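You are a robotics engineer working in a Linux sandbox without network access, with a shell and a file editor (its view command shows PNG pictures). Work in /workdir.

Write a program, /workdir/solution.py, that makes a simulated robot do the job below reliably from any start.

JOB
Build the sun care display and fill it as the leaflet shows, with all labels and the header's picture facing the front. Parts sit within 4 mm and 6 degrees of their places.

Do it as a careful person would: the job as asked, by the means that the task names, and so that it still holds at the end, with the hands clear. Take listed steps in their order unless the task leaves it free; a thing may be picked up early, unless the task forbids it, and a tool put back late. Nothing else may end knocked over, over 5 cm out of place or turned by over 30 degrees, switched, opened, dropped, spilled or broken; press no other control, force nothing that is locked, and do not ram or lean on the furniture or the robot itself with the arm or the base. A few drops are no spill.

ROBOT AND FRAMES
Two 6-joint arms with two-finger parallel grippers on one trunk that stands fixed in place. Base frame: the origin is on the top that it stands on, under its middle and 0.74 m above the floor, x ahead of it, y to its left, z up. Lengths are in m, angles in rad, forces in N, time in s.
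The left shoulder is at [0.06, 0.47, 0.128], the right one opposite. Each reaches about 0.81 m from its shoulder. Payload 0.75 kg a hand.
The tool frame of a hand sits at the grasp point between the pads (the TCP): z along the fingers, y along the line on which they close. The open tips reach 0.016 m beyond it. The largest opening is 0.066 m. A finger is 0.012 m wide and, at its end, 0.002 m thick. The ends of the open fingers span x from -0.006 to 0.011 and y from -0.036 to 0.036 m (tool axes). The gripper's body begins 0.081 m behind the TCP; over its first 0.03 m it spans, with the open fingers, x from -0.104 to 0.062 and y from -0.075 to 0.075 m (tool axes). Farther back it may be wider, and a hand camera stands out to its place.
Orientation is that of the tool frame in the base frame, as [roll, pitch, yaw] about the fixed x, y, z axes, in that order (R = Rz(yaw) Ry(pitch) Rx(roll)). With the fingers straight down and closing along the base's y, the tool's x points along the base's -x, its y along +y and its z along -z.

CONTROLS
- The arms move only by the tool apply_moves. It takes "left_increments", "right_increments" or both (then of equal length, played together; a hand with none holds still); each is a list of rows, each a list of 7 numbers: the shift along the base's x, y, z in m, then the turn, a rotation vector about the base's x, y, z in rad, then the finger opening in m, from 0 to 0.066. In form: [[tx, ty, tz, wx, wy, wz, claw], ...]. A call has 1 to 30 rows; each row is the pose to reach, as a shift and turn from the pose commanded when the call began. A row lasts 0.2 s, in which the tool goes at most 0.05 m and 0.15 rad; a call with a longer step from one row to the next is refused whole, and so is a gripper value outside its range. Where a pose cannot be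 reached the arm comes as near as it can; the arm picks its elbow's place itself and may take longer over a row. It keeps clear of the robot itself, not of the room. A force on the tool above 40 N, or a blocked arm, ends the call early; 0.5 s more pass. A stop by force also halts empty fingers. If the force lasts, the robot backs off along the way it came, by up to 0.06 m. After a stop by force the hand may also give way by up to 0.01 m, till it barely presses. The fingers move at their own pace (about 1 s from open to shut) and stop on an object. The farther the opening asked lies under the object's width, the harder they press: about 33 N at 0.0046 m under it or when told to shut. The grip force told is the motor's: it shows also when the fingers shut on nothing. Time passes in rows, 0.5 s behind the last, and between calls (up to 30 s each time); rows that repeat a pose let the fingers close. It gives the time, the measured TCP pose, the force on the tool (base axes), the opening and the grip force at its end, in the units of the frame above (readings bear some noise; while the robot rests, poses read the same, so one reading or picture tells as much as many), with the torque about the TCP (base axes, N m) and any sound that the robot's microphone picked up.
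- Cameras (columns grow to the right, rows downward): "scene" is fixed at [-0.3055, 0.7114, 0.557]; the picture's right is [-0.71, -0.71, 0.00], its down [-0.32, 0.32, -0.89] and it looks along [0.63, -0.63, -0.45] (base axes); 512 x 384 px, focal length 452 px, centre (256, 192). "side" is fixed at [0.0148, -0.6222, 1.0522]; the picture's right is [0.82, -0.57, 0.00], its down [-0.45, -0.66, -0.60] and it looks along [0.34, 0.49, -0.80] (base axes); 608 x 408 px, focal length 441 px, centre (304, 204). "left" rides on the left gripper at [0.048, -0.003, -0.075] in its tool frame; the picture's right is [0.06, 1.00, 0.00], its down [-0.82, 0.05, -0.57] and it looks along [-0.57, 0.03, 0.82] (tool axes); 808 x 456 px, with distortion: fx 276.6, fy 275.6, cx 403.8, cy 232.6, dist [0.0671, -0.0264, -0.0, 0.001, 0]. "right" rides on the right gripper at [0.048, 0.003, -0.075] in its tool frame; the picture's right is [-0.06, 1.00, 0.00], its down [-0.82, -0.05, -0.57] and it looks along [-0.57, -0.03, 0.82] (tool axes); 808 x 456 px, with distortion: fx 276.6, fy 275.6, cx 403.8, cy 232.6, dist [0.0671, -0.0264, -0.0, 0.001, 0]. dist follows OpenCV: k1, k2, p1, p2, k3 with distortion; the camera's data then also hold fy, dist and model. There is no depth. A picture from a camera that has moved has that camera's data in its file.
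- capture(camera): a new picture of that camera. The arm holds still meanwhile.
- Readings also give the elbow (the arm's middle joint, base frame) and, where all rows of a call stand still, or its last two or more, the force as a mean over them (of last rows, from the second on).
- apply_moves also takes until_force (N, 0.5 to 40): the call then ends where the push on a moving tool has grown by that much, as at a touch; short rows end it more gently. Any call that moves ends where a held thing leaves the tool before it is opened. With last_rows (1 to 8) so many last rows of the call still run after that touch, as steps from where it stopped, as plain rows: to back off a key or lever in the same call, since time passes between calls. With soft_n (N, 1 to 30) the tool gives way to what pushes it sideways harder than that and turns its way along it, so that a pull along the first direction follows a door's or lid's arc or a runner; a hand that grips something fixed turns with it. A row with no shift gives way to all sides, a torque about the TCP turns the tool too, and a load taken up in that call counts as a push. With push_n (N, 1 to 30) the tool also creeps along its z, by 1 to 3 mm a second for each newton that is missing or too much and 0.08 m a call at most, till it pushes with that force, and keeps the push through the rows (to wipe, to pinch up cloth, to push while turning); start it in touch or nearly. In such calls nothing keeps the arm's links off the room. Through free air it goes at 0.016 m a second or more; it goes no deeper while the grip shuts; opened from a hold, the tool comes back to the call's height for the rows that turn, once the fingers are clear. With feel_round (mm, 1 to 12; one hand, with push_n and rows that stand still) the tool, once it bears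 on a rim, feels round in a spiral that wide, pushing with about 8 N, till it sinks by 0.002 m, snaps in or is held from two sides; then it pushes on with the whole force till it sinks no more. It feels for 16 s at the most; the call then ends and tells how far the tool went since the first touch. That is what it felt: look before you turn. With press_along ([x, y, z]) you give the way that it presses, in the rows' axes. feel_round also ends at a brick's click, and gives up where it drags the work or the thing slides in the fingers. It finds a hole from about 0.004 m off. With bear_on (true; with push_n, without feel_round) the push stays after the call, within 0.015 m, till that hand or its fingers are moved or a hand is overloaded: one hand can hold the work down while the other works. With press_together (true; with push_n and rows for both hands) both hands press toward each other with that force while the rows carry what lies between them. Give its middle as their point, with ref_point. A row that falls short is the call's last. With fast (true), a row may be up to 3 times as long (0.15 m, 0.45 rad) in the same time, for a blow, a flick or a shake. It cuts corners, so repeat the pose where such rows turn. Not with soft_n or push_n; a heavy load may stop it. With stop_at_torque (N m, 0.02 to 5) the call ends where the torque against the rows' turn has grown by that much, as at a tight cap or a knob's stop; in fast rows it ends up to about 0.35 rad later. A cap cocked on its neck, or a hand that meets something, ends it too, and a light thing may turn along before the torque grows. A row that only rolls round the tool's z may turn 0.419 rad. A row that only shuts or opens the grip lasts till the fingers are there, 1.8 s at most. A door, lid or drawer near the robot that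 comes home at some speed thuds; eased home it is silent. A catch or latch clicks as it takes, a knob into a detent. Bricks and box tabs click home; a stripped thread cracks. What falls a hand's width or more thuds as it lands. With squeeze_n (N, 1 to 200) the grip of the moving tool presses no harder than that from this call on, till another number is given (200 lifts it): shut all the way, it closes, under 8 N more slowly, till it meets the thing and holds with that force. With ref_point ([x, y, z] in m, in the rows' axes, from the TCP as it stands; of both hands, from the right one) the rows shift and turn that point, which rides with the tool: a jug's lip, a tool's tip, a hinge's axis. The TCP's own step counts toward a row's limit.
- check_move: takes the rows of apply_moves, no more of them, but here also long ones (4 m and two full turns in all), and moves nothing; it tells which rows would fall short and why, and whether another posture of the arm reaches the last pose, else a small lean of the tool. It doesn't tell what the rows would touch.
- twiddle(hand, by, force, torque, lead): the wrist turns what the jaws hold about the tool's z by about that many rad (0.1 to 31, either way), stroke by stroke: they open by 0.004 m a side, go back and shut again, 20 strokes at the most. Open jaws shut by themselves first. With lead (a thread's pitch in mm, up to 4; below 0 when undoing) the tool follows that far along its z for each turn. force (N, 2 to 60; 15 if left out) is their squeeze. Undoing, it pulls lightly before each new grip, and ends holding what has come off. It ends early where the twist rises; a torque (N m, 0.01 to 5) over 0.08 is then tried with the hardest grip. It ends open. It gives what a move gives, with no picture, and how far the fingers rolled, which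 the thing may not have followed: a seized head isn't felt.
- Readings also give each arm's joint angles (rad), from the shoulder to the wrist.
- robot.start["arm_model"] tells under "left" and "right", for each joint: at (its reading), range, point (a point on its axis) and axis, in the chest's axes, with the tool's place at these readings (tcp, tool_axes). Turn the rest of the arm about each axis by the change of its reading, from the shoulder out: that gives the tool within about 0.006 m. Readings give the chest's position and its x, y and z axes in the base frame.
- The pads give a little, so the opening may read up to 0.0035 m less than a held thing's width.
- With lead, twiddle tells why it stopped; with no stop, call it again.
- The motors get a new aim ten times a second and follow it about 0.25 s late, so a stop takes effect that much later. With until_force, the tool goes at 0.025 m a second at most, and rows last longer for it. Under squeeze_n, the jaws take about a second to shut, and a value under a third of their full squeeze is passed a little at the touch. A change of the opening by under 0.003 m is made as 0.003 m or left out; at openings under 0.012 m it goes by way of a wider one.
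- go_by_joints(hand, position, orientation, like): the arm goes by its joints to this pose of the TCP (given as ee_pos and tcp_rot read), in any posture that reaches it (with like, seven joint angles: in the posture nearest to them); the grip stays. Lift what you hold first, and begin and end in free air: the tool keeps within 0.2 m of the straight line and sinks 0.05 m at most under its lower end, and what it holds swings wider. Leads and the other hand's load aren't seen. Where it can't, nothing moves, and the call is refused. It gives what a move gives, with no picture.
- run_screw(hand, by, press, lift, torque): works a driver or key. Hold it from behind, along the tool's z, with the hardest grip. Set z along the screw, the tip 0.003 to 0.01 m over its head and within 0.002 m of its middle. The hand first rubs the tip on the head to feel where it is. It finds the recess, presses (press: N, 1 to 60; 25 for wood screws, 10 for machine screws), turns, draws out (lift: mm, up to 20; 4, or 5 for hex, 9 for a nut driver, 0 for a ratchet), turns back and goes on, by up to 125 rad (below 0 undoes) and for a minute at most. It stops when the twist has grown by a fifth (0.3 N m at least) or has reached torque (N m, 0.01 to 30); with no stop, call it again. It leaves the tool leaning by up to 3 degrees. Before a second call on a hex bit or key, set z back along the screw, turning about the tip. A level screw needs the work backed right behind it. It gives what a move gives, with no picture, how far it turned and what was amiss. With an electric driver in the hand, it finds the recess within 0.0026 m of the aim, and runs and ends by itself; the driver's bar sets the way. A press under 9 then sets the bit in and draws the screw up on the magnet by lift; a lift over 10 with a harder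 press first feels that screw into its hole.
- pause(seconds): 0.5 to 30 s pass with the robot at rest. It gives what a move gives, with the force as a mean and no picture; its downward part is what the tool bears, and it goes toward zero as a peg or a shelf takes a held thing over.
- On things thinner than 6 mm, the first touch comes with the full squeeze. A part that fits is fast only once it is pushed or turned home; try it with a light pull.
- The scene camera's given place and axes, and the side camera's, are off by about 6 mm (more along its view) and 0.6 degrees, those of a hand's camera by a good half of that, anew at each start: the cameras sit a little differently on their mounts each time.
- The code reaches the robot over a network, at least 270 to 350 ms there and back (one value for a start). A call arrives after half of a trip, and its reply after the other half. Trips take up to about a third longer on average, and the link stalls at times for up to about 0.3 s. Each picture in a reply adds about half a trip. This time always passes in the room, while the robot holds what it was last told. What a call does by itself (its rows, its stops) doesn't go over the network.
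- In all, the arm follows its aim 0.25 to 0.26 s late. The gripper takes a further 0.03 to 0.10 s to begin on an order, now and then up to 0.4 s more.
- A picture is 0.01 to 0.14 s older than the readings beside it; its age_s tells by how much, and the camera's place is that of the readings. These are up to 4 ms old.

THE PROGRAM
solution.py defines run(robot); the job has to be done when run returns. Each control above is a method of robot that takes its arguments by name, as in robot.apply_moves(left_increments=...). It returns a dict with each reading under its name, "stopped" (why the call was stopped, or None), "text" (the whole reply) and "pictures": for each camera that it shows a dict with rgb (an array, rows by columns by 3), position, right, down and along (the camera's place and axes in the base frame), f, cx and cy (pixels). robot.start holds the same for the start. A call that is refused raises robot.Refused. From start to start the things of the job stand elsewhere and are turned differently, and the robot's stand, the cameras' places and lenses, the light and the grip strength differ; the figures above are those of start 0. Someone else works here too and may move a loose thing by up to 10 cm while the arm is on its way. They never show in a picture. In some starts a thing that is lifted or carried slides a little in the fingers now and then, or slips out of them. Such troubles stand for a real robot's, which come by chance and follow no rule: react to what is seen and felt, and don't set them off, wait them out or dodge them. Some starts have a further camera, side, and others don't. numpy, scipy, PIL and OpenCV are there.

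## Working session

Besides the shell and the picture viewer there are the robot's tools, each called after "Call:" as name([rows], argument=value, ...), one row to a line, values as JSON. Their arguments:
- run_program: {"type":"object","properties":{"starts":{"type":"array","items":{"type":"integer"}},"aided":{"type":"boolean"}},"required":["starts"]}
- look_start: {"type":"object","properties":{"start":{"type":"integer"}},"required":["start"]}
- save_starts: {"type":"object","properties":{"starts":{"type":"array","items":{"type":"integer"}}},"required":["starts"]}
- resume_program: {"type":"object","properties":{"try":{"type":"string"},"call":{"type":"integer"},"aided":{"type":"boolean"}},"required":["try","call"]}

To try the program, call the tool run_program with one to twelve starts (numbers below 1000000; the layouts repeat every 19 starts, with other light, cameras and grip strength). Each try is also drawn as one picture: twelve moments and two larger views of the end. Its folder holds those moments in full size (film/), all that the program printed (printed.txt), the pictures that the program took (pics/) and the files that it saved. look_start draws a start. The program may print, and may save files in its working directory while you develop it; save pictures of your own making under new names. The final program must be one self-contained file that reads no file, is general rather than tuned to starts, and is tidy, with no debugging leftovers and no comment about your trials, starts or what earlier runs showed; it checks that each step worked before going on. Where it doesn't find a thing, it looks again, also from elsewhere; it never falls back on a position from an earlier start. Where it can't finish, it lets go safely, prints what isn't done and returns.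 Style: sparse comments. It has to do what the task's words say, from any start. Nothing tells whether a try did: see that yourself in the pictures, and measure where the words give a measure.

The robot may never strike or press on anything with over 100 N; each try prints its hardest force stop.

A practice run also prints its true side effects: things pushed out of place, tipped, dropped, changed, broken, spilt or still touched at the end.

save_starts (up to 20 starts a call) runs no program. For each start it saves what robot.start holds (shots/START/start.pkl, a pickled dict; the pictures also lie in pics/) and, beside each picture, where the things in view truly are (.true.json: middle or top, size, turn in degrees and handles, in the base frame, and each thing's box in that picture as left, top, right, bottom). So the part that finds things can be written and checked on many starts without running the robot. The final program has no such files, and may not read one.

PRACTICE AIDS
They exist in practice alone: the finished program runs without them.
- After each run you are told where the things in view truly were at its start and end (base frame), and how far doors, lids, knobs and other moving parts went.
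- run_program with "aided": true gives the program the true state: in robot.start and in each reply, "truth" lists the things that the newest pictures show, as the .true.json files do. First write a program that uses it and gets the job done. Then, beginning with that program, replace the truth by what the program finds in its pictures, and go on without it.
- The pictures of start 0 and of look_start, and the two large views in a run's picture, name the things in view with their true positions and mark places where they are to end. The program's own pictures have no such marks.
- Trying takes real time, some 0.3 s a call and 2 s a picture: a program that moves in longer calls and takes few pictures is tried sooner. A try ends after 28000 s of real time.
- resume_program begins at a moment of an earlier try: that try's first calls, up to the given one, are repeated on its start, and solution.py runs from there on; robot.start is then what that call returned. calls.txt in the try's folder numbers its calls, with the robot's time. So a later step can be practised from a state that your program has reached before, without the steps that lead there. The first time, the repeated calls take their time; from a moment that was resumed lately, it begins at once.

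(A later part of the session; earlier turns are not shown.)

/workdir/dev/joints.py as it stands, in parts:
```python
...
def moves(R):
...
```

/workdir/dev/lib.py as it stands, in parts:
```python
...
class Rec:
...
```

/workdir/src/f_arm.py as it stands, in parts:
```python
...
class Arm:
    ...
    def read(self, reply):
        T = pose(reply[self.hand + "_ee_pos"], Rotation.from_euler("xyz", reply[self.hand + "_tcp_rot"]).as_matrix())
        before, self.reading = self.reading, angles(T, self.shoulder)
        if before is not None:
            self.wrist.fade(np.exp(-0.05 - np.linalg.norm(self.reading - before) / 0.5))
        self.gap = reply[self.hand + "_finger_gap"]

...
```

```bash
cd /workdir; cat tmp/dry.txt; grep "creep\|wiggle\|FEED\|TROUB\|TEXT\|seated\|INSTALL" runs/012_start8/log.txt | cut -c1-150 | head -90
```

```text
1 755s p181 cpu44 sup:L sup:L she:Rw56 hea:L top:L gre:R* gre:L car:R* car:Lw60 whi:R yel:R ora:R* ora:R blu:R lip:R* lip:L lip:R
2 746s p178 cpu29 sup:L sup:L she:Rw56 hea:Lx-60l56(3.5) top:L gre:R car:R* car:Lw60 whi:R* whi:L yel:R ora:R blu:R lip:R* lip:L lip:R
3 652s p163 cpu23 sup:L sup:L she:Rw56 hea:R top:L gre:R car:Rw60 whi:R yel:R ora:R blu:R lip:L lip:R
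4 817s p190 cpu40 sup:L sup:L she:Rw56 hea:L top:L gre:R* gre:L car:R* car:Lw60 whi:R yel:R* yel:L ora:R* ora:R blu:R lip:R* lip:L lip:R
5 682s p167 cpu43 sup:L sup:L she:Rx-42l21(3.2) hea:L top:L gre:R car:Rw60 whi:R yel:R ora:R blu:R lip:R lip:R
6 637s p155 cpu24 !!there is no grip for the support plan/plan sup:L she:Rw56 hea:L top:Ll49(2.8) gre:R car:Rw60 whi:R yel:R ora:R blu:R lip:R lip:R
7 742s p179 cpu30 sup:L sup:L she:Rw56 hea:L top:L gre:R car:Rw60 whi:R yel:R*w48 yel:R ora:R*w48 ora:R blu:R lip:R* lip:L lip:R
9 676s p170 cpu26 sup:L sup:L she:Rw56 hea:L top:L gre:R car:R* car:Rw60 whi:R yel:R ora:R blu:R lip:R lip:R
10 699s p170 cpu27 sup:L sup:L she:Rw56x-30 hea:L top:L gre:R car:Rw60 whi:R yel:R ora:R blu:R lip:R* lip:L lip:R
11 712s p170 cpu27 sup:L sup:L she:Rw56 hea:Rx28 top:L gre:R car:Rw60 whi:Rl12(3.5) yel:R*w48l50(3.1) yel:R ora:R blu:R lip:R lip:R
12 640s p163 cpu26 sup:L sup:L she:Rw56x30 hea:Lx-60l49(3.2) top:R gre:R car:Rw60 whi:R yel:R ora:R blu:R lip:R lip:R
13 699s p170 cpu28 sup:L sup:L she:Rx42l21(3.3) hea:L top:L gre:R* gre:L car:Rw60 whi:R yel:R ora:R blu:R lip:L lip:R
14 726s p171 cpu26 sup:L sup:L she:Rw56 hea:L top:L gre:R car:R* car:Rw60 whi:R yel:R ora:R blu:R lip:R lip:R
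15 659s p169 cpu27 sup:L sup:L she:Rw56 hea:Lx-28 top:L gre:R car:Rw60 whi:R* whi:L yel:R ora:R blu:R lip:L lip:R
Traceback (most recent call last):
  File "/workdir/dev/dry.py", line 56, in <module>
    try: j.work()
         ~~~~~~^^
  File "/workdir/src/i_job.py", line 405, in work
    self.take_stock()
    ~~~~~~~~~~~~~~~^^
  File "/workdir/src/i_job.py", line 179, in take_stock
    arm.line(shifted(arm.tool, [-0.02, 0, 0.31 - arm.tool[2, 3]]), jaw=OPEN)
    ~~~~~~~~^^^^^^^^^^^^^^^^^^^^^^^^^^^^^^^^^^^^^^^^^^^^^^^^^^^^^^^^^^^^^^^^
  File "/workdir/src/f_arm.py", line 188, in line
    raise Trouble("the way is out of reach")
Trouble: the way is out of reach
16 0s p0 cpu0 
17 717s p173 cpu30 sup:L sup:L she:Rw56 hea:L top:L gre:R car:R* car:Lw60 whi:R* whi:L yel:R ora:L blu:R lip:L lip:R
18 711s p173 cpu35 sup:L sup:L she:Rw56 hea:L top:L gre:R car:R* car:Rw60 whi:R yel:R ora:Rl50(3.3) blu:R lip:R* lip:L lip:R
  36   77.5 INSTALL support
  42  113.5   creep L [4 0 0 -2 -3 5]  F[1 0 3] 
  45  117.6   creep L [7 0 0 -8 6 8]  F[2 1 2] 
  46  118.9   creep L [-5 -8 0 7 0 -8]  F[7 0 -3] 
  47  120.1   creep L [0 0 0 3 -8 -7]  F[6 2 -1] 
  57  143.5   creep L [0 -2 0 -5 -2 7] at[-0.0 0.7 2.5 0.1 0.2 -0.3] F[6 -10 -1] 
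  58  144.8   creep L [0 -2 0 -1 -2 -3] at[-0.1 -0.7 8.0 -0.3 0.6 0.0] F[5 -9 -1] 
  61  147.9   creep L [0 0 15 -3 -13 10] at[0.5 0.5 -0.1 0.1 0.1 -0.4] F[10 -18 0] 
  62  149.1   creep L [0 -4 0 -2 0 -7] at[0.0 0.7 0.1 0.0 0.6 0.2] F[6 -10 -1] 
  63  150.3   creep L [0 -4 0 -3 0 8] at[-0.0 -0.2 4.4 -0.4 0.2 -0.3] F[8 -14 -2] 
  63  150.3   FEED L  0.014
  64  152.0    creep L [0 0 27 -6 -26 12] at[0.8 -0.9 0.9 -0.7 -0.0 -0.1] F[10 -16 0] 
  65  153.6    creep L [0 0 0 0 0 0] at[0.7 -0.8 1.0 -0.6 0.1 -0.2] F[9 -14 -0] 
  66  160.4    wiggle L  at[0.3 -2.0 3.1 -1.0 -0.1 -0.2] F[-4 4 -4] 
  67  162.1    creep L [0 0 0 0 0 0] at[0.5 -2.1 4.4 -1.1 -0.1 -0.2] F[0 -0 -3] 
  68  168.9    wiggle L  at[1.2 -2.6 7.3 -1.3 -0.3 -0.2] F[1 -1 -2] 
  69  170.5    creep L [-3 0 0 11 0 -5] at[0.9 -2.1 7.3 -0.9 -0.7 -0.2] F[-3 5 -3] 
  70  177.4    wiggle L  at[0.5 0.8 2.7 -0.5 -0.5 0.1] F[9 -15 1] 
  71  179.0    creep L [0 0 5 -2 -7 0] at[-0.2 0.1 2.1 -0.5 -0.4 -0.0] F[2 -3 -2] 
  72  185.9    wiggle L  at[2.4 -1.6 10.9 -1.3 -0.6 0.0] F[3 -7 1] 
  73  187.5    creep L [0 0 0 0 0 1] at[0.9 -2.4 10.5 -1.3 -0.6 -0.2] F[2 -5 1] 
  74  194.4    wiggle L  at[0.8 -1.4 8.9 -1.2 -0.6 -0.4] F[5 -9 1] 
  76  197.4   creep L [0 4 0 2 -2 -5] at[0.1 -0.1 5.2 0.0 0.0 0.0] F[-8 13 -2] 
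  79  200.4   creep L [0 2 0 0 -2 -3] at[0.3 0.2 3.2 1.1 -0.1 0.3] F[-8 13 -1] 
  80  201.6   creep L [0 0 0 -3 0 5] at[0.4 -0.9 2.5 1.0 -0.1 0.2] F[-8 13 -1] 
  81  202.8   creep L [0 0 0 0 4 3] at[-0.6 0.1 -2.5 1.1 -0.2 -0.1] F[7 -9 2] 
  82  204.2   creep L [0 0 -18 6 16 -11] at[-1.1 0.8 -1.7 1.4 0.1 0.1] F[-4 5 -1] 
  83  205.5   creep L [0 0 -14 4 8 -3] at[-0.6 -0.2 9.0 1.4 -0.0 -0.1] F[-8 14 -3] 
  83  205.5   FEED L  0.014
  84  207.2    creep L [-1 20 0 0 -8 4] at[2.7 -2.9 3.5 0.8 -0.7 -0.0] F[-4 6 0] 
  85  208.8    creep L [0 0 0 0 0 0] at[2.0 -2.4 1.0 1.1 -0.5 -0.1] F[-6 10 -1] 
  86  215.7    wiggle L  at[-0.7 1.8 -8.9 2.4 0.4 0.1] F[-2 6 1] 
  87  217.3    creep L [0 0 37 -8 -37 15] at[-0.2 0.3 -14.5 1.9 0.2 0.1] F[7 -8 10] 
  88  218.9    creep L [0 0 20 -5 -20 9] at[0.1 -0.9 -14.6 1.4 0.1 0.1] F[7 -8 13] 
  94  225.5  seated support True [0.1 0.5 -1.1 2.2 0.1 -0.4]
  94  225.5 INSTALL support
 113  270.4   creep L [-3 4 3 0 0 -8] at[1.3 1.1 2.4 0.1 -0.4 0.1] F[1 1 2] 
 114  271.6   creep L [-3 0 0 0 0 -2] at[-0.5 0.0 1.3 0.3 -0.3 0.1] F[1 0 2] 
 115  272.9   creep L [0 -3 0 1 0 0] at[-1.6 -1.4 2.3 0.0 -0.5 0.1] F[6 -7 -1] 
 116  274.1   creep L [0 0 0 8 0 -1] at[-0.1 -0.6 2.3 0.2 -0.8 0.1] F[7 -6 0] 
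 117  275.4   creep L [0 -2 2 1 0 0] at[-0.1 -0.6 3.1 0.1 -0.9 0.1] F[5 -8 -0] 
 117  275.4   FEED L  0.014
 118  277.0    creep L [0 0 23 0 -30 0] at[0.3 -1.3 2.0 -0.1 -1.1 0.2] F[6 -7 0] 
 119  278.6    creep L [0 0 0 0 0 0] at[-0.6 -0.5 0.4 -0.1 -1.0 0.2] F[4 -6 -1] 
 120  285.4    wiggle L  at[1.6 -1.0 2.0 -0.5 -1.5 0.2] F[-3 2 -3] 
 121  287.0    creep L [0 0 0 0 0 0] at[2.5 -1.6 2.8 -0.6 -1.5 0.2] F[-2 2 -4] 
 122  294.0    wiggle L  at[-1.0 0.3 1.4 -0.3 -1.2 0.0] F[6 -8 1] 
 123  295.7    creep L [0 0 5 0 -7 0] at[-0.5 -0.7 0.8 -0.6 -1.3 0.1] F[5 -6 0] 
 124  302.5    wiggle L  at[0.2 -1.1 3.1 -0.6 -1.5 -0.2] F[1 -1 -1] 
 125  304.1    creep L [0 0 0 0 0 0] at[0.2 -1.2 3.2 -0.6 -1.6 -0.2] F[2 -1 -0] 
 126  311.0    wiggle L  at[1.7 -2.0 5.6 -0.7 -1.8 -0.1] F[-4 5 -4] 
 127  312.7    creep L [0 0 0 0 0 0] at[2.1 -2.3 6.2 -0.8 -2.0 -0.1] F[-2 2 -2] 
 128  319.5    wiggle L  at[2.2 -0.9 5.6 -0.9 -1.7 0.2] F[5 -5 2] 
 130  322.6   creep L [1 2 0 0 8 1] at[1.7 -1.5 5.2 -0.1 0.0 0.0] F[-1 1 0] 
 131  323.8   creep L [0 2 0 -1 7 0] at[-0.6 0.9 4.0 0.6 0.7 -0.0] F[-3 4 -1] 
 134  326.7   creep L [0 2 0 -5 0 -3] at[0.8 -0.2 3.6 0.4 0.2 0.2] F[-2 2 -0] 
 135  327.9   creep L [0 0 0 -2 2 4] at[0.4 -0.3 3.4 0.4 0.3 -0.2] F[2 -2 2] 
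 135  327.9   FEED L  0.014
 136  329.5    creep L [0 14 0 0 -6 0] at[1.0 -1.0 0.0 0.4 0.3 -0.2] F[-1 1 2] 
 137  331.1    creep L [0 0 0 0 0 0] at[1.0 -1.1 -0.3 0.4 0.3 -0.2] F[-1 2 2] 
 138  338.0    wiggle L  at[-0.7 0.7 -6.6 0.9 0.7 -0.1] F[-1 3 -2] 
 139  339.6    creep L [0 18 0 0 -8 0] at[-0.4 -0.2 -11.4 1.1 0.8 -0.4] F[-2 4 1] 
 140  341.2    creep L [0 10 0 0 -5 0] at[-0.6 -0.6 -13.7 1.2 0.9 -0.4] F[-4 4 4] 
 141  342.8    creep L [0 5 0 0 -2 0] at[-0.5 -0.9 -13.8 1.1 0.8 -0.4] F[-2 3 6] 
 147  349.9  seated support False [1.7 -0.5 3.1 -0.2 -0.2 0.1]
 147  349.9 INSTALL shelf
 155  373.9   creep R [4 -4 0 0 -5 -2]  F[5 5 -0] 
 158  378.4   creep R [-6 0 0 -7 -2 0]  F[0 -0 2] 
 159  379.6   creep R [0 -6 0 0 -2 -3]  F[2 3 -3] 
 169  405.0   creep R [-1 0 6 0 -4 0] at[0.5 -0.1 4.6 -0.0 0.1 0.1] F[-1 1 1] 
 172  407.8   creep R [-0 0 5 0 -3 5] at[-1.1 -0.2 -2.0 0.2 0.1 -0.2] F[3 5 2] 
 173  409.0   creep R [0 -9 0 4 -1 -4] at[-1.5 -0.2 -1.9 0.2 0.2 0.2] F[2 3 -5] 
 174  410.2   creep R [0 -9 0 5 -3 2] at[-0.2 0.2 3.5 0.1 -0.5 -0.0] F[3 5 -4] 
 174  410.2   FEED R  0.017
 175  411.8    creep R [0 0 23 0 -26 -2] at[0.8 -1.0 1.8 -0.2 -0.9 -0.0] F[9 12 -0] 
 176  413.6    creep R [0 0 0 0 0 0] at[0.7 -1.0 1.9 -0.2 -1.0 -0.1] F[8 10 -0] 
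 177  420.5    wiggle R  at[0.3 -0.3 1.3 -0.3 -1.3 -0.2] F[9 13 -0] 
 178  422.1    creep R [0 0 4 1 -4 0] at[0.2 -0.4 1.5 -0.4 -1.3 -0.2] F[4 6 -1] 
 179  428.9    wiggle R  at[1.2 -2.6 6.4 -0.8 -1.7 -0.2] F[-2 -3 -6] 
 180  430.5    creep R [0 0 0 0 0 0] at[1.8 -2.7 7.3 -0.9 -1.8 -0.2] F[-2 -2 -4] 
 181  437.4    wiggle R  at[1.2 -2.4 6.3 -0.9 -1.9 -0.1] F[4 4 -4] 
 182  439.0    creep R [0 0 0 0 0 0] at[1.3 -2.3 6.8 -0.9 -1.9 -0.1] F[2 3 -2] 
 183  445.9    wiggle R  at[1.7 0.7 8.5 -0.7 -1.7 -0.1] F[4 7 -0] 
 184  447.5    creep R [0 0 5 0 -6 -1] at[1.4 -0.7 8.1 -0.8 -1.9 -0.1] F[6 7 0] 
 185  454.3    wiggle R  at[0.8 -1.5 9.3 -0.8 -2.0 -0.2] F[-0 -3 -4] 
 187  457.4   creep R [3 2 0 0 -2 2] at[0.1 -1.4 4.8 -0.4 0.0 0.1] F[-4 -6 -0] 
 188  458.6   creep R [0 1 0 5 4 1] at[0.6 0.8 3.4 0.2 0.1 -0.3] F[-8 -11 -3] 
 191  461.6   creep R [0 0 0 -12 -4 0] at[0.1 0.3 2.9 -0.3 0.4 0.1] F[-8 -9 -2] 
 191  461.6   FEED R  0.017
 192  463.2    creep R [0 12 0 0 -3 0] at[2.8 -1.7 -1.4 -0.5 0.1 0.1] F[-6 -8 -1] 
```

```bash
cd /workdir && grep -A22 "INSTALL shelf" runs/012_start1/log.txt | cut -c1-190; grep search runs/012_start0/log.txt | cut -c1-120 | head -16
```

```text
 128  317.9 INSTALL shelf
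 128  317.9  INSPECT shelf
 128  317.9   PARK L
 130  328.8    go L [292 555 372] q[0.35 -0.35 1.45 0.00 1.90 0.00] miss[-1.2 0.2 2.7]
 131  332.1   go R [140 -199 144] q[1.28 -0.24 2.11 0.01 1.24 -0.19] miss[-0.0 2.4 -1.5]
 132  332.1   #38R shelf True n351 s0.99 u0.1 d[-1.0 -0.8 -0.2 -0.0 -0.0 -0.4] err[-5.4 -0.5 -0.0] -0.4d lean 0.0/0
 132  332.1  plan R w56 spot[0 0 11] z[0.36 0.00 -0.93] x[-0.93 0.00 -0.36] 
 132  332.1  PICK R shelf 
 132  332.1   PARK L
 133  335.9   go R [144 -137 76] q[1.29 -0.12 2.29 0.11 0.61 -0.24] miss[1.4 1.5 -0.4]
 134  335.9   #39R shelf True n236 s0.97 u0.2 d[-0.9 -1.2 -0.1 -0.0 0.0 -0.1] err[-4.4 -1.4 -0.0] -0.5d lean 0.0/0
 135  338.6   line R [144.8 -132.3 47.7] miss[0.1 1.2 -0.2][0.1 -0.0 0.0] F[1 0 4] gap 66.0 
 136  340.8   line R [145.6 -125.1 18.6] miss[-0.2 -0.4 0.9][0.1 0.2 0.1] F[1 0 3] gap 66.0 
 137  340.8   #40R shelf True n222 s0.93 u1.4 d[-0.6 -0.1 0.4 -0.1 0.1 -0.1] err[-4.3 -1.4 0.0] -0.6d lean 0.0/0
 138  343.6   jaw R 0.0 -> 55.4 22.6N 
 139  345.8   line R [145.4 -125.2 38.2] miss[-0.8 -0.6 0.9][-0.3 0.2 0.0] F[-0 0 -7] gap 55.4 
 140  345.8   #41R shelf True n229 s0.97 u0.1 d[0.0 -0.0 0.0 -0.6 0.1 -0.1] err[-5.5 -1.0 0.0] -0.6d lean 0.6/0
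 140  345.8  INSERT R shelf 
 141  350.9   TEXT apply_moves heard: thud / stopped in row 11 (right hand): the held thing left the tool; the commanded pose is now the measured one
 142  351.9   TROUBLE the arm stopped: stopped in row 11 (right hand): the held thing left the tool; the commanded pose is now the measured one go
 142  351.9  RECOVER 
 142  351.9   TROUBLE stuck recover
 142  351.9 Traceback (most recent call last):
  10   17.0  search plinth True [331 91 14] err[-4.1 11.4 1.0] 1.3d lean 0.0/0
  36   76.0  search header False [0 0 102] 
  36   76.0  search leaflet True [500 -1 132] 
  36   76.0  search ball True [628 508 55] 
  36   76.0  search shelf True [85 -230 7] err[1.6 -0.3 0.0] -0.1d lean 0.0/0
  36   76.0  search green bottle True [446 -224 44] err[1.1 -2.1 0.2] -143.7d lean 0.0/0
  36   76.0  search carton True [434 -301 41] err[0.7 -2.8 0.1] 0.1d lean 0.0/0
  36   76.0  search white bottle False [0 0 44] 
  36   76.0  search yellow tube True [423 -424 56] err[0.1 -2.4 0.1] 179.4d lean 0.0/0
  36   76.0  search orange tube True [628 19 56] err[3.5 -3.4 0.1] -4.2d lean 0.0/0
  36   76.0  search blue tube False [0 0 56] 
  36   76.0  search lip balm True [519 -304 35] err[0.9 -2.9 0.1] 0.0d lean 0.0/0
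  36   76.0  search lip balm False [0 0 35] 
  36   76.0  search part holder True [508 699 11] err[228.1 281.5 0.0] -58.5d lean 0.0/0
  45  112.3  search header True [608 217 109] err[16.8 -6.4 0.5] -0.2d lean 0.0/2
  45  112.3  search white bottle False [0 0 44] 
```

```bash
cd /workdir && cat >> dev/joints.py <<'E'
E
python3 - <<'E'
__name__='x';exec(open('/workdir/dev/joints.py').read())
for o in moves(Rec('012_start8')):
    if 55<=o['i']<=88 or 168<=o['i']<=186:
        f=lambda v:' '.join(f'{x*1e3:5.1f}' for x in v)
        print(o['i'],f"{len(o['aims']):2d}",'daim',f(np.clip(o['aims'][-1]-o['a0'],-.099,.099)[:5]),'| dq',f(np.clip(o['q']-o['q0'],-.099,.099)[:5]),'| aim-q',f((o['aims'][-1]-o['q'])[:5]))
E
```

```text
56  5 daim   7.1 -45.5  65.1 -20.2 -41.2 | dq   2.9  -4.6  52.1 -18.5 -40.5 | aim-q   3.2 -49.4  -4.1  -4.1  -0.1
57  2 daim   0.0  -2.1   0.0  -5.4  -2.5 | dq   0.1  -0.8   1.3  -4.7  -1.5 | aim-q   3.1 -50.8  -5.4  -4.9  -1.2
58  2 daim   0.0  -1.9  -0.0  -1.5  -1.9 | dq   1.2   1.1 -17.9  -4.0  12.1 | aim-q   1.9 -53.7  12.5  -2.3 -15.2
61  3 daim   0.0  -0.0  15.1  -2.7 -13.2 | dq   0.1  -1.6  28.4  -3.1 -24.4 | aim-q   1.8 -52.1  -0.8  -1.9  -4.0
62  2 daim   0.0  -4.1   0.0  -2.2  -0.0 | dq   0.5  -1.6   2.6  -1.5  -1.1 | aim-q   1.3 -54.7  -3.4  -2.6  -2.9
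63  2 daim   0.0  -4.0  -0.0  -2.6   0.0 | dq  -0.2  -5.2  -1.7  -2.8   1.4 | aim-q   1.6 -53.5  -1.7  -2.5  -4.3
64  4 daim   0.0   0.0  26.8  -6.2 -26.4 | dq  -0.3  -4.3  22.7  -3.0 -25.5 | aim-q   1.8 -49.2   2.4  -5.7  -5.2
65  4 daim   0.0  -0.0   0.0  -0.0  -0.0 | dq   0.5   1.8  -4.1  -0.9   4.4 | aim-q   1.3 -50.9   6.5  -4.9  -9.7
66 30 daim   0.0   0.0 -19.8  -0.0   7.4 | dq  -1.2  -4.1   3.3  -1.9  -5.4 | aim-q   2.5 -46.8 -16.5  -2.9   3.2
67  4 daim   0.0   0.0   0.0  -0.0  -0.0 | dq   0.4  -0.0  -3.6  -0.2   2.7 | aim-q   2.1 -46.8 -13.0  -2.8   0.4
68 30 daim  -4.7  -0.0   0.0   3.5  -0.0 | dq  -0.2  -4.2   0.1   1.9  -2.0 | aim-q  -2.4 -42.5 -13.0  -1.1   2.4
69  4 daim  -3.3   0.0   0.0  11.4   0.0 | dq  -3.2  -0.5  -1.6  11.6   3.3 | aim-q  -2.5 -42.0 -11.5  -1.3  -0.9
70 30 daim   0.0   0.0  19.8  -0.0  -7.4 | dq   1.1  -7.3  26.4   0.2 -11.7 | aim-q  -3.6 -34.7 -18.0  -1.5   3.4
71  4 daim   0.0   0.0   5.2  -5.4  -7.4 | dq  -1.1   3.2  -4.2  -1.1   1.8 | aim-q  -2.5 -37.9  -8.6  -5.9  -5.8
72 30 daim   0.0   0.0   0.0   0.0  -0.0 | dq   3.6  -4.4 -14.9  -4.3   5.7 | aim-q  -6.1 -33.5   6.3  -1.5 -11.5
73  4 daim  -0.0   0.0   0.0  -0.0  -0.0 | dq  -2.4   0.6   0.2  -0.5  -0.5 | aim-q  -3.7 -34.1   6.1  -1.0 -11.0
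74 30 daim   0.0  -0.0  -0.0   3.5   0.0 | dq   1.3  -1.1   6.7  -3.0  -1.6 | aim-q  -5.0 -33.0  -0.5   5.5  -9.3
75  5 daim   1.9  46.0 -59.8   9.2  50.3 | dq  -1.3  16.9 -32.3  10.8  31.4 | aim-q  -1.8  -3.9 -28.0   3.9   9.6
76  2 daim   0.0   4.2   0.0   1.7  -9.3 | dq  -0.4   5.9  -7.6   4.8   3.9 | aim-q  -1.4  -5.6 -20.4   0.8  -3.5
79  2 daim   0.0   2.5  -0.0   0.0  -2.1 | dq  -0.2   3.6  -2.7   2.7  -0.0 | aim-q  -1.2  -6.7 -17.7  -1.8  -5.6
80  2 daim   0.0   0.0  -0.0  -6.1   0.0 | dq  -0.5   4.5  -5.7  -1.2  -0.6 | aim-q  -0.7 -11.3 -12.0  -6.8  -5.0
81  2 daim   0.0  -0.0   0.0   0.0  11.3 | dq  -0.6  -2.8  20.9  -3.6 -13.4 | aim-q  -0.1  -8.5 -32.9  -3.1  19.7
82  3 daim  -0.0   0.0 -18.2   9.7  15.9 | dq   0.1   1.6  -7.3   2.0  10.0 | aim-q  -0.2 -10.1 -43.8   4.6  25.7
83  2 daim   0.0  -0.0 -14.2   4.1   8.4 | dq  -0.4   4.9 -44.8   8.4  36.9 | aim-q   0.2 -15.0 -13.2   0.3  -2.8
84  4 daim  -0.6  19.5  -0.0   0.0 -15.8 | dq   0.3   8.1   6.3   0.3 -27.0 | aim-q  -0.6  -3.6 -19.4  -0.0   8.4
85  4 daim   0.0   0.0   0.0   0.0   0.0 | dq  -0.3   5.3  -3.8   0.3   4.6 | aim-q  -0.3  -8.9 -15.6  -0.3   3.9
86 30 daim   0.0  -0.0  19.8   0.0  -0.0 | dq  -0.3   8.3   8.1   3.0   9.8 | aim-q   0.0 -17.2  -3.9  -3.2  -5.9
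87  4 daim   0.0  -0.0  37.1 -11.2 -37.2 | dq   0.0  -1.4  25.1  -8.4 -31.1 | aim-q   0.0 -15.7   8.1  -6.1 -12.1
88  4 daim   0.0   0.0  19.6  -5.0 -20.1 | dq   0.4  -5.9  15.4  -7.5 -18.0 | aim-q  -0.4  -9.8  12.2  -3.5 -14.2
168  5 daim  -7.4   1.3  25.4   0.5 -31.6 | dq  -2.6   1.0  15.4  -1.7 -26.6 | aim-q  -4.9 -10.8   5.2   2.1 -10.6
169  2 daim  -1.3   0.0   5.7   0.0  -4.2 | dq  -0.9   0.4   3.0   0.1  -3.3 | aim-q  -5.3 -11.2   7.9   2.0 -11.5
172  2 daim  -0.4   0.0   4.9  -0.0  -2.5 | dq  -2.4   1.2  19.5   1.8 -15.9 | aim-q  -3.3 -12.4  -6.7   0.2   1.9
173  2 daim   0.0 -44.8   0.0   3.8  -1.1 | dq  -0.0   0.3  -0.7  -0.8   2.7 | aim-q  -3.3 -57.6  -6.0   4.8  -1.9
174  2 daim  -0.0  -8.7   0.0   4.8  -3.0 | dq  -0.1  -9.2  -0.9   5.8  -0.7 | aim-q  -3.1 -57.1  -5.0   3.7  -4.2
175  4 daim  -0.0  -0.0  23.4   0.0 -26.4 | dq  -0.8  -0.6   7.4   0.9 -15.2 | aim-q  -2.3 -56.5  11.0   2.8 -15.4
176  4 daim   0.0   0.0  -0.0  -0.0   0.0 | dq  -0.4  -2.7   4.6   0.5  -4.1 | aim-q  -1.9 -53.8   6.4   2.3 -11.3
177 30 daim   0.0  -0.0   0.0  -0.0  -0.0 | dq   0.2  -7.6  15.8   1.8 -13.4 | aim-q  -2.1 -46.2  -9.3   0.5   2.1
178  4 daim   0.0   0.0   3.5   0.6  -4.4 | dq   0.3  -1.3   1.5  -1.6  -1.6 | aim-q  -2.5 -45.0  -7.3   2.7  -0.8
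179 30 daim   4.3   0.0 -13.1  -3.6  -0.0 | dq  -1.7  -2.6 -10.9  -1.0   3.8 | aim-q   3.6 -42.3  -9.5   0.1  -4.5
180  4 daim   0.0   0.0   0.0   0.0   0.0 | dq   0.7  -0.4  -2.1  -0.4  -0.4 | aim-q   2.9 -41.9  -7.4   0.5  -4.1
181 30 daim   0.0   0.0   0.0  -0.0   8.2 | dq  -0.9  -3.9  10.3   1.8  -7.6 | aim-q   3.8 -38.0 -17.7  -1.3  11.7
182  4 daim   0.0   0.0   0.0  -0.0   0.0 | dq   0.3  -0.1  -1.4  -0.1   1.5 | aim-q   3.6 -37.9 -16.3  -1.2  10.2
183 30 daim  -4.3  -0.0  13.1   3.6   0.0 | dq   5.0  -1.9  -2.7  -0.2   9.7 | aim-q  -5.7 -36.0  -0.5   2.6   0.5
184  4 daim   0.0   0.0   5.1  -0.0 -14.0 | dq  -2.9  -0.9   3.2   1.5  -6.3 | aim-q  -2.8 -35.1   1.3   1.1  -7.2
185 30 daim   0.0   0.0 -13.1  -0.0   8.2 | dq  -1.9  -1.7  -0.9   0.5   1.7 | aim-q  -0.9 -33.4 -10.8   0.6  -0.7
186  5 daim   5.4  52.9 -39.3 -12.9  46.8 | dq   2.9  25.4 -33.2 -13.0  41.4 | aim-q   1.6  -5.9 -16.9   0.7   4.7
```

```bash
cd /workdir && ls -la . src dev tmp | head -100 && wc -l src/*.py dev/*.py
```

```text
.:
total 140
drwxr-xr-x  9 agent agent  4096 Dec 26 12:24 .
drwxr-xr-x 22 root  root   4096 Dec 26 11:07 ..
-rwxr-xr-x  1 agent agent    55 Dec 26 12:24 build.sh
drwxr-xr-x  2 agent agent  4096 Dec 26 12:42 dev
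drwxr-xr-x  2 agent agent  4096 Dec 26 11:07 pics
drwxr-xr-x 23 agent agent  4096 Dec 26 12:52 runs
drwxr-xr-x 21 agent agent  4096 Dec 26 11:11 shots
-rw-r--r--  1 agent agent 97217 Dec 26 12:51 solution.py
drwxr-xr-x  2 agent agent  4096 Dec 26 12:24 src
drwxr-xr-x  3 agent agent  4096 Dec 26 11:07 start0
drwxr-xr-x  2 agent agent  4096 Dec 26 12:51 tmp

dev:
total 72
drwxr-xr-x 2 agent agent 4096 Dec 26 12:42 .
drwxr-xr-x 9 agent agent 4096 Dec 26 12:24 ..
-rw-r--r-- 1 agent agent 3819 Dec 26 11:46 collect.py
-rw-r--r-- 1 agent agent 3590 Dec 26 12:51 dry.py
-rw-r--r-- 1 agent agent 1144 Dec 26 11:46 fake.py
-rw-r--r-- 1 agent agent 3350 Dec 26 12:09 fit0.py
-rw-r--r-- 1 agent agent 1674 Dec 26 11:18 g0.py
-rw-r--r-- 1 agent agent 1317 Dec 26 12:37 joints.py
-rw-r--r-- 1 agent agent 1866 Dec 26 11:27 kin.py
-rw-r--r-- 1 agent agent 2707 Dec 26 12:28 lib.py
-rw-r--r-- 1 agent agent 1533 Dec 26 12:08 off.py
-rw-r--r-- 1 agent agent  520 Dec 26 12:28 ov.py
-rw-r--r-- 1 agent agent 1382 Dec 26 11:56 probe.py
-rw-r--r-- 1 agent agent 4003 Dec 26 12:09 shapefit.py
-rw-r--r-- 1 agent agent  373 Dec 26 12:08 shapes0.py
-rw-r--r-- 1 agent agent 8173 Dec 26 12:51 tail.py
-rw-r--r-- 1 agent agent 1610 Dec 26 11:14 x0.py

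src:
total 108
drwxr-xr-x 2 agent agent  4096 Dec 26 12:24 .
drwxr-xr-x 9 agent agent  4096 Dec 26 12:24 ..
-rw-r--r-- 1 agent agent  2527 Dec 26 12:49 a_base.py
-rw-r--r-- 1 agent agent  4845 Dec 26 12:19 b_shape.py
-rw-r--r-- 1 agent agent 12209 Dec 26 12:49 c_see.py
-rw-r--r-- 1 agent agent  8482 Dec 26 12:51 d_parts.py
-rw-r--r-- 1 agent agent  3963 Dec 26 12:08 e_belief.py
-rw-r--r-- 1 agent agent 11770 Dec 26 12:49 f_arm.py
-rw-r--r-- 1 agent agent  7434 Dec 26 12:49 g_room.py
-rw-r--r-- 1 agent agent 17444 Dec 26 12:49 h_eyes.py
-rw-r--r-- 1 agent agent 20370 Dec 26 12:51 i_job.py

tmp:
total 10660
drwxr-xr-x 2 agent agent    4096 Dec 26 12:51 .
drwxr-xr-x 9 agent agent    4096 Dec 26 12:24 ..
-rw-r--r-- 1 agent agent 3344680 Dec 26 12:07 D.pkl
-rw-r--r-- 1 agent agent 1121010 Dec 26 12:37 a.png
-rw-r--r-- 1 agent agent    1459 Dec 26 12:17 a.py
-rw-r--r-- 1 agent agent  783608 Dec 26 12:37 b.png
-rw-r--r-- 1 agent agent    2071 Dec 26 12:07 b.py
-rw-r--r-- 1 agent agent   56470 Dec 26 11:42 cal.pkl
-rw-r--r-- 1 agent agent     622 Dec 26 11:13 cam.py
-rw-r--r-- 1 agent agent   15621 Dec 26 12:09 cams.pkl
-rw-r--r-- 1 agent agent       3 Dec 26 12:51 cfg.json
-rw-r--r-- 1 agent agent     539 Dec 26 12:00 crop.py
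-rw-r--r-- 1 agent agent    2519 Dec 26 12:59 dry.txt
-rw-r--r-- 1 agent agent    1674 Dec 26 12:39 exp1.py
-rw-r--r-- 1 agent agent   33106 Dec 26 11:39 fleft.png
-rw-r--r-- 1 agent agent   33891 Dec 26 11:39 fright.png
-rw-r--r-- 1 agent agent    1276 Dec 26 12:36 hdr.py
-rw-r--r-- 1 agent agent    5645 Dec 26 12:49 i_head.py
-rw-r--r-- 1 agent agent     629 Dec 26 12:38 kp.py
-rw-r--r-- 1 agent agent    1501 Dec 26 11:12 lay.py
-rw-r--r-- 1 agent agent    1701 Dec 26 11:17 leaf.py
-rw-r--r-- 1 agent agent  801000 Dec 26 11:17 m1.png
-rw-r--r-- 1 agent agent 4636766 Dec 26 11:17 m2.png
-rw-r--r-- 1 agent agent     817 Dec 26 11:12 mont.py
-rw-r--r-- 1 agent agent     306 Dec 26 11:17 v.py
   115 src/a_base.py
   117 src/b_shape.py
   218 src/c_see.py
   159 src/d_parts.py
   115 src/e_belief.py
   241 src/f_arm.py
   122 src/g_room.py
   325 src/h_eyes.py
   418 src/i_job.py
    67 dev/collect.py
    58 dev/dry.py
    19 dev/fake.py
    59 dev/fit0.py
    31 dev/g0.py
    22 dev/joints.py
    33 dev/kin.py
    45 dev/lib.py
    20 dev/off.py
     9 dev/ov.py
    30 dev/probe.py
    55 dev/shapefit.py
     5 dev/shapes0.py
   127 dev/tail.py
    29 dev/x0.py
  2439 total
```

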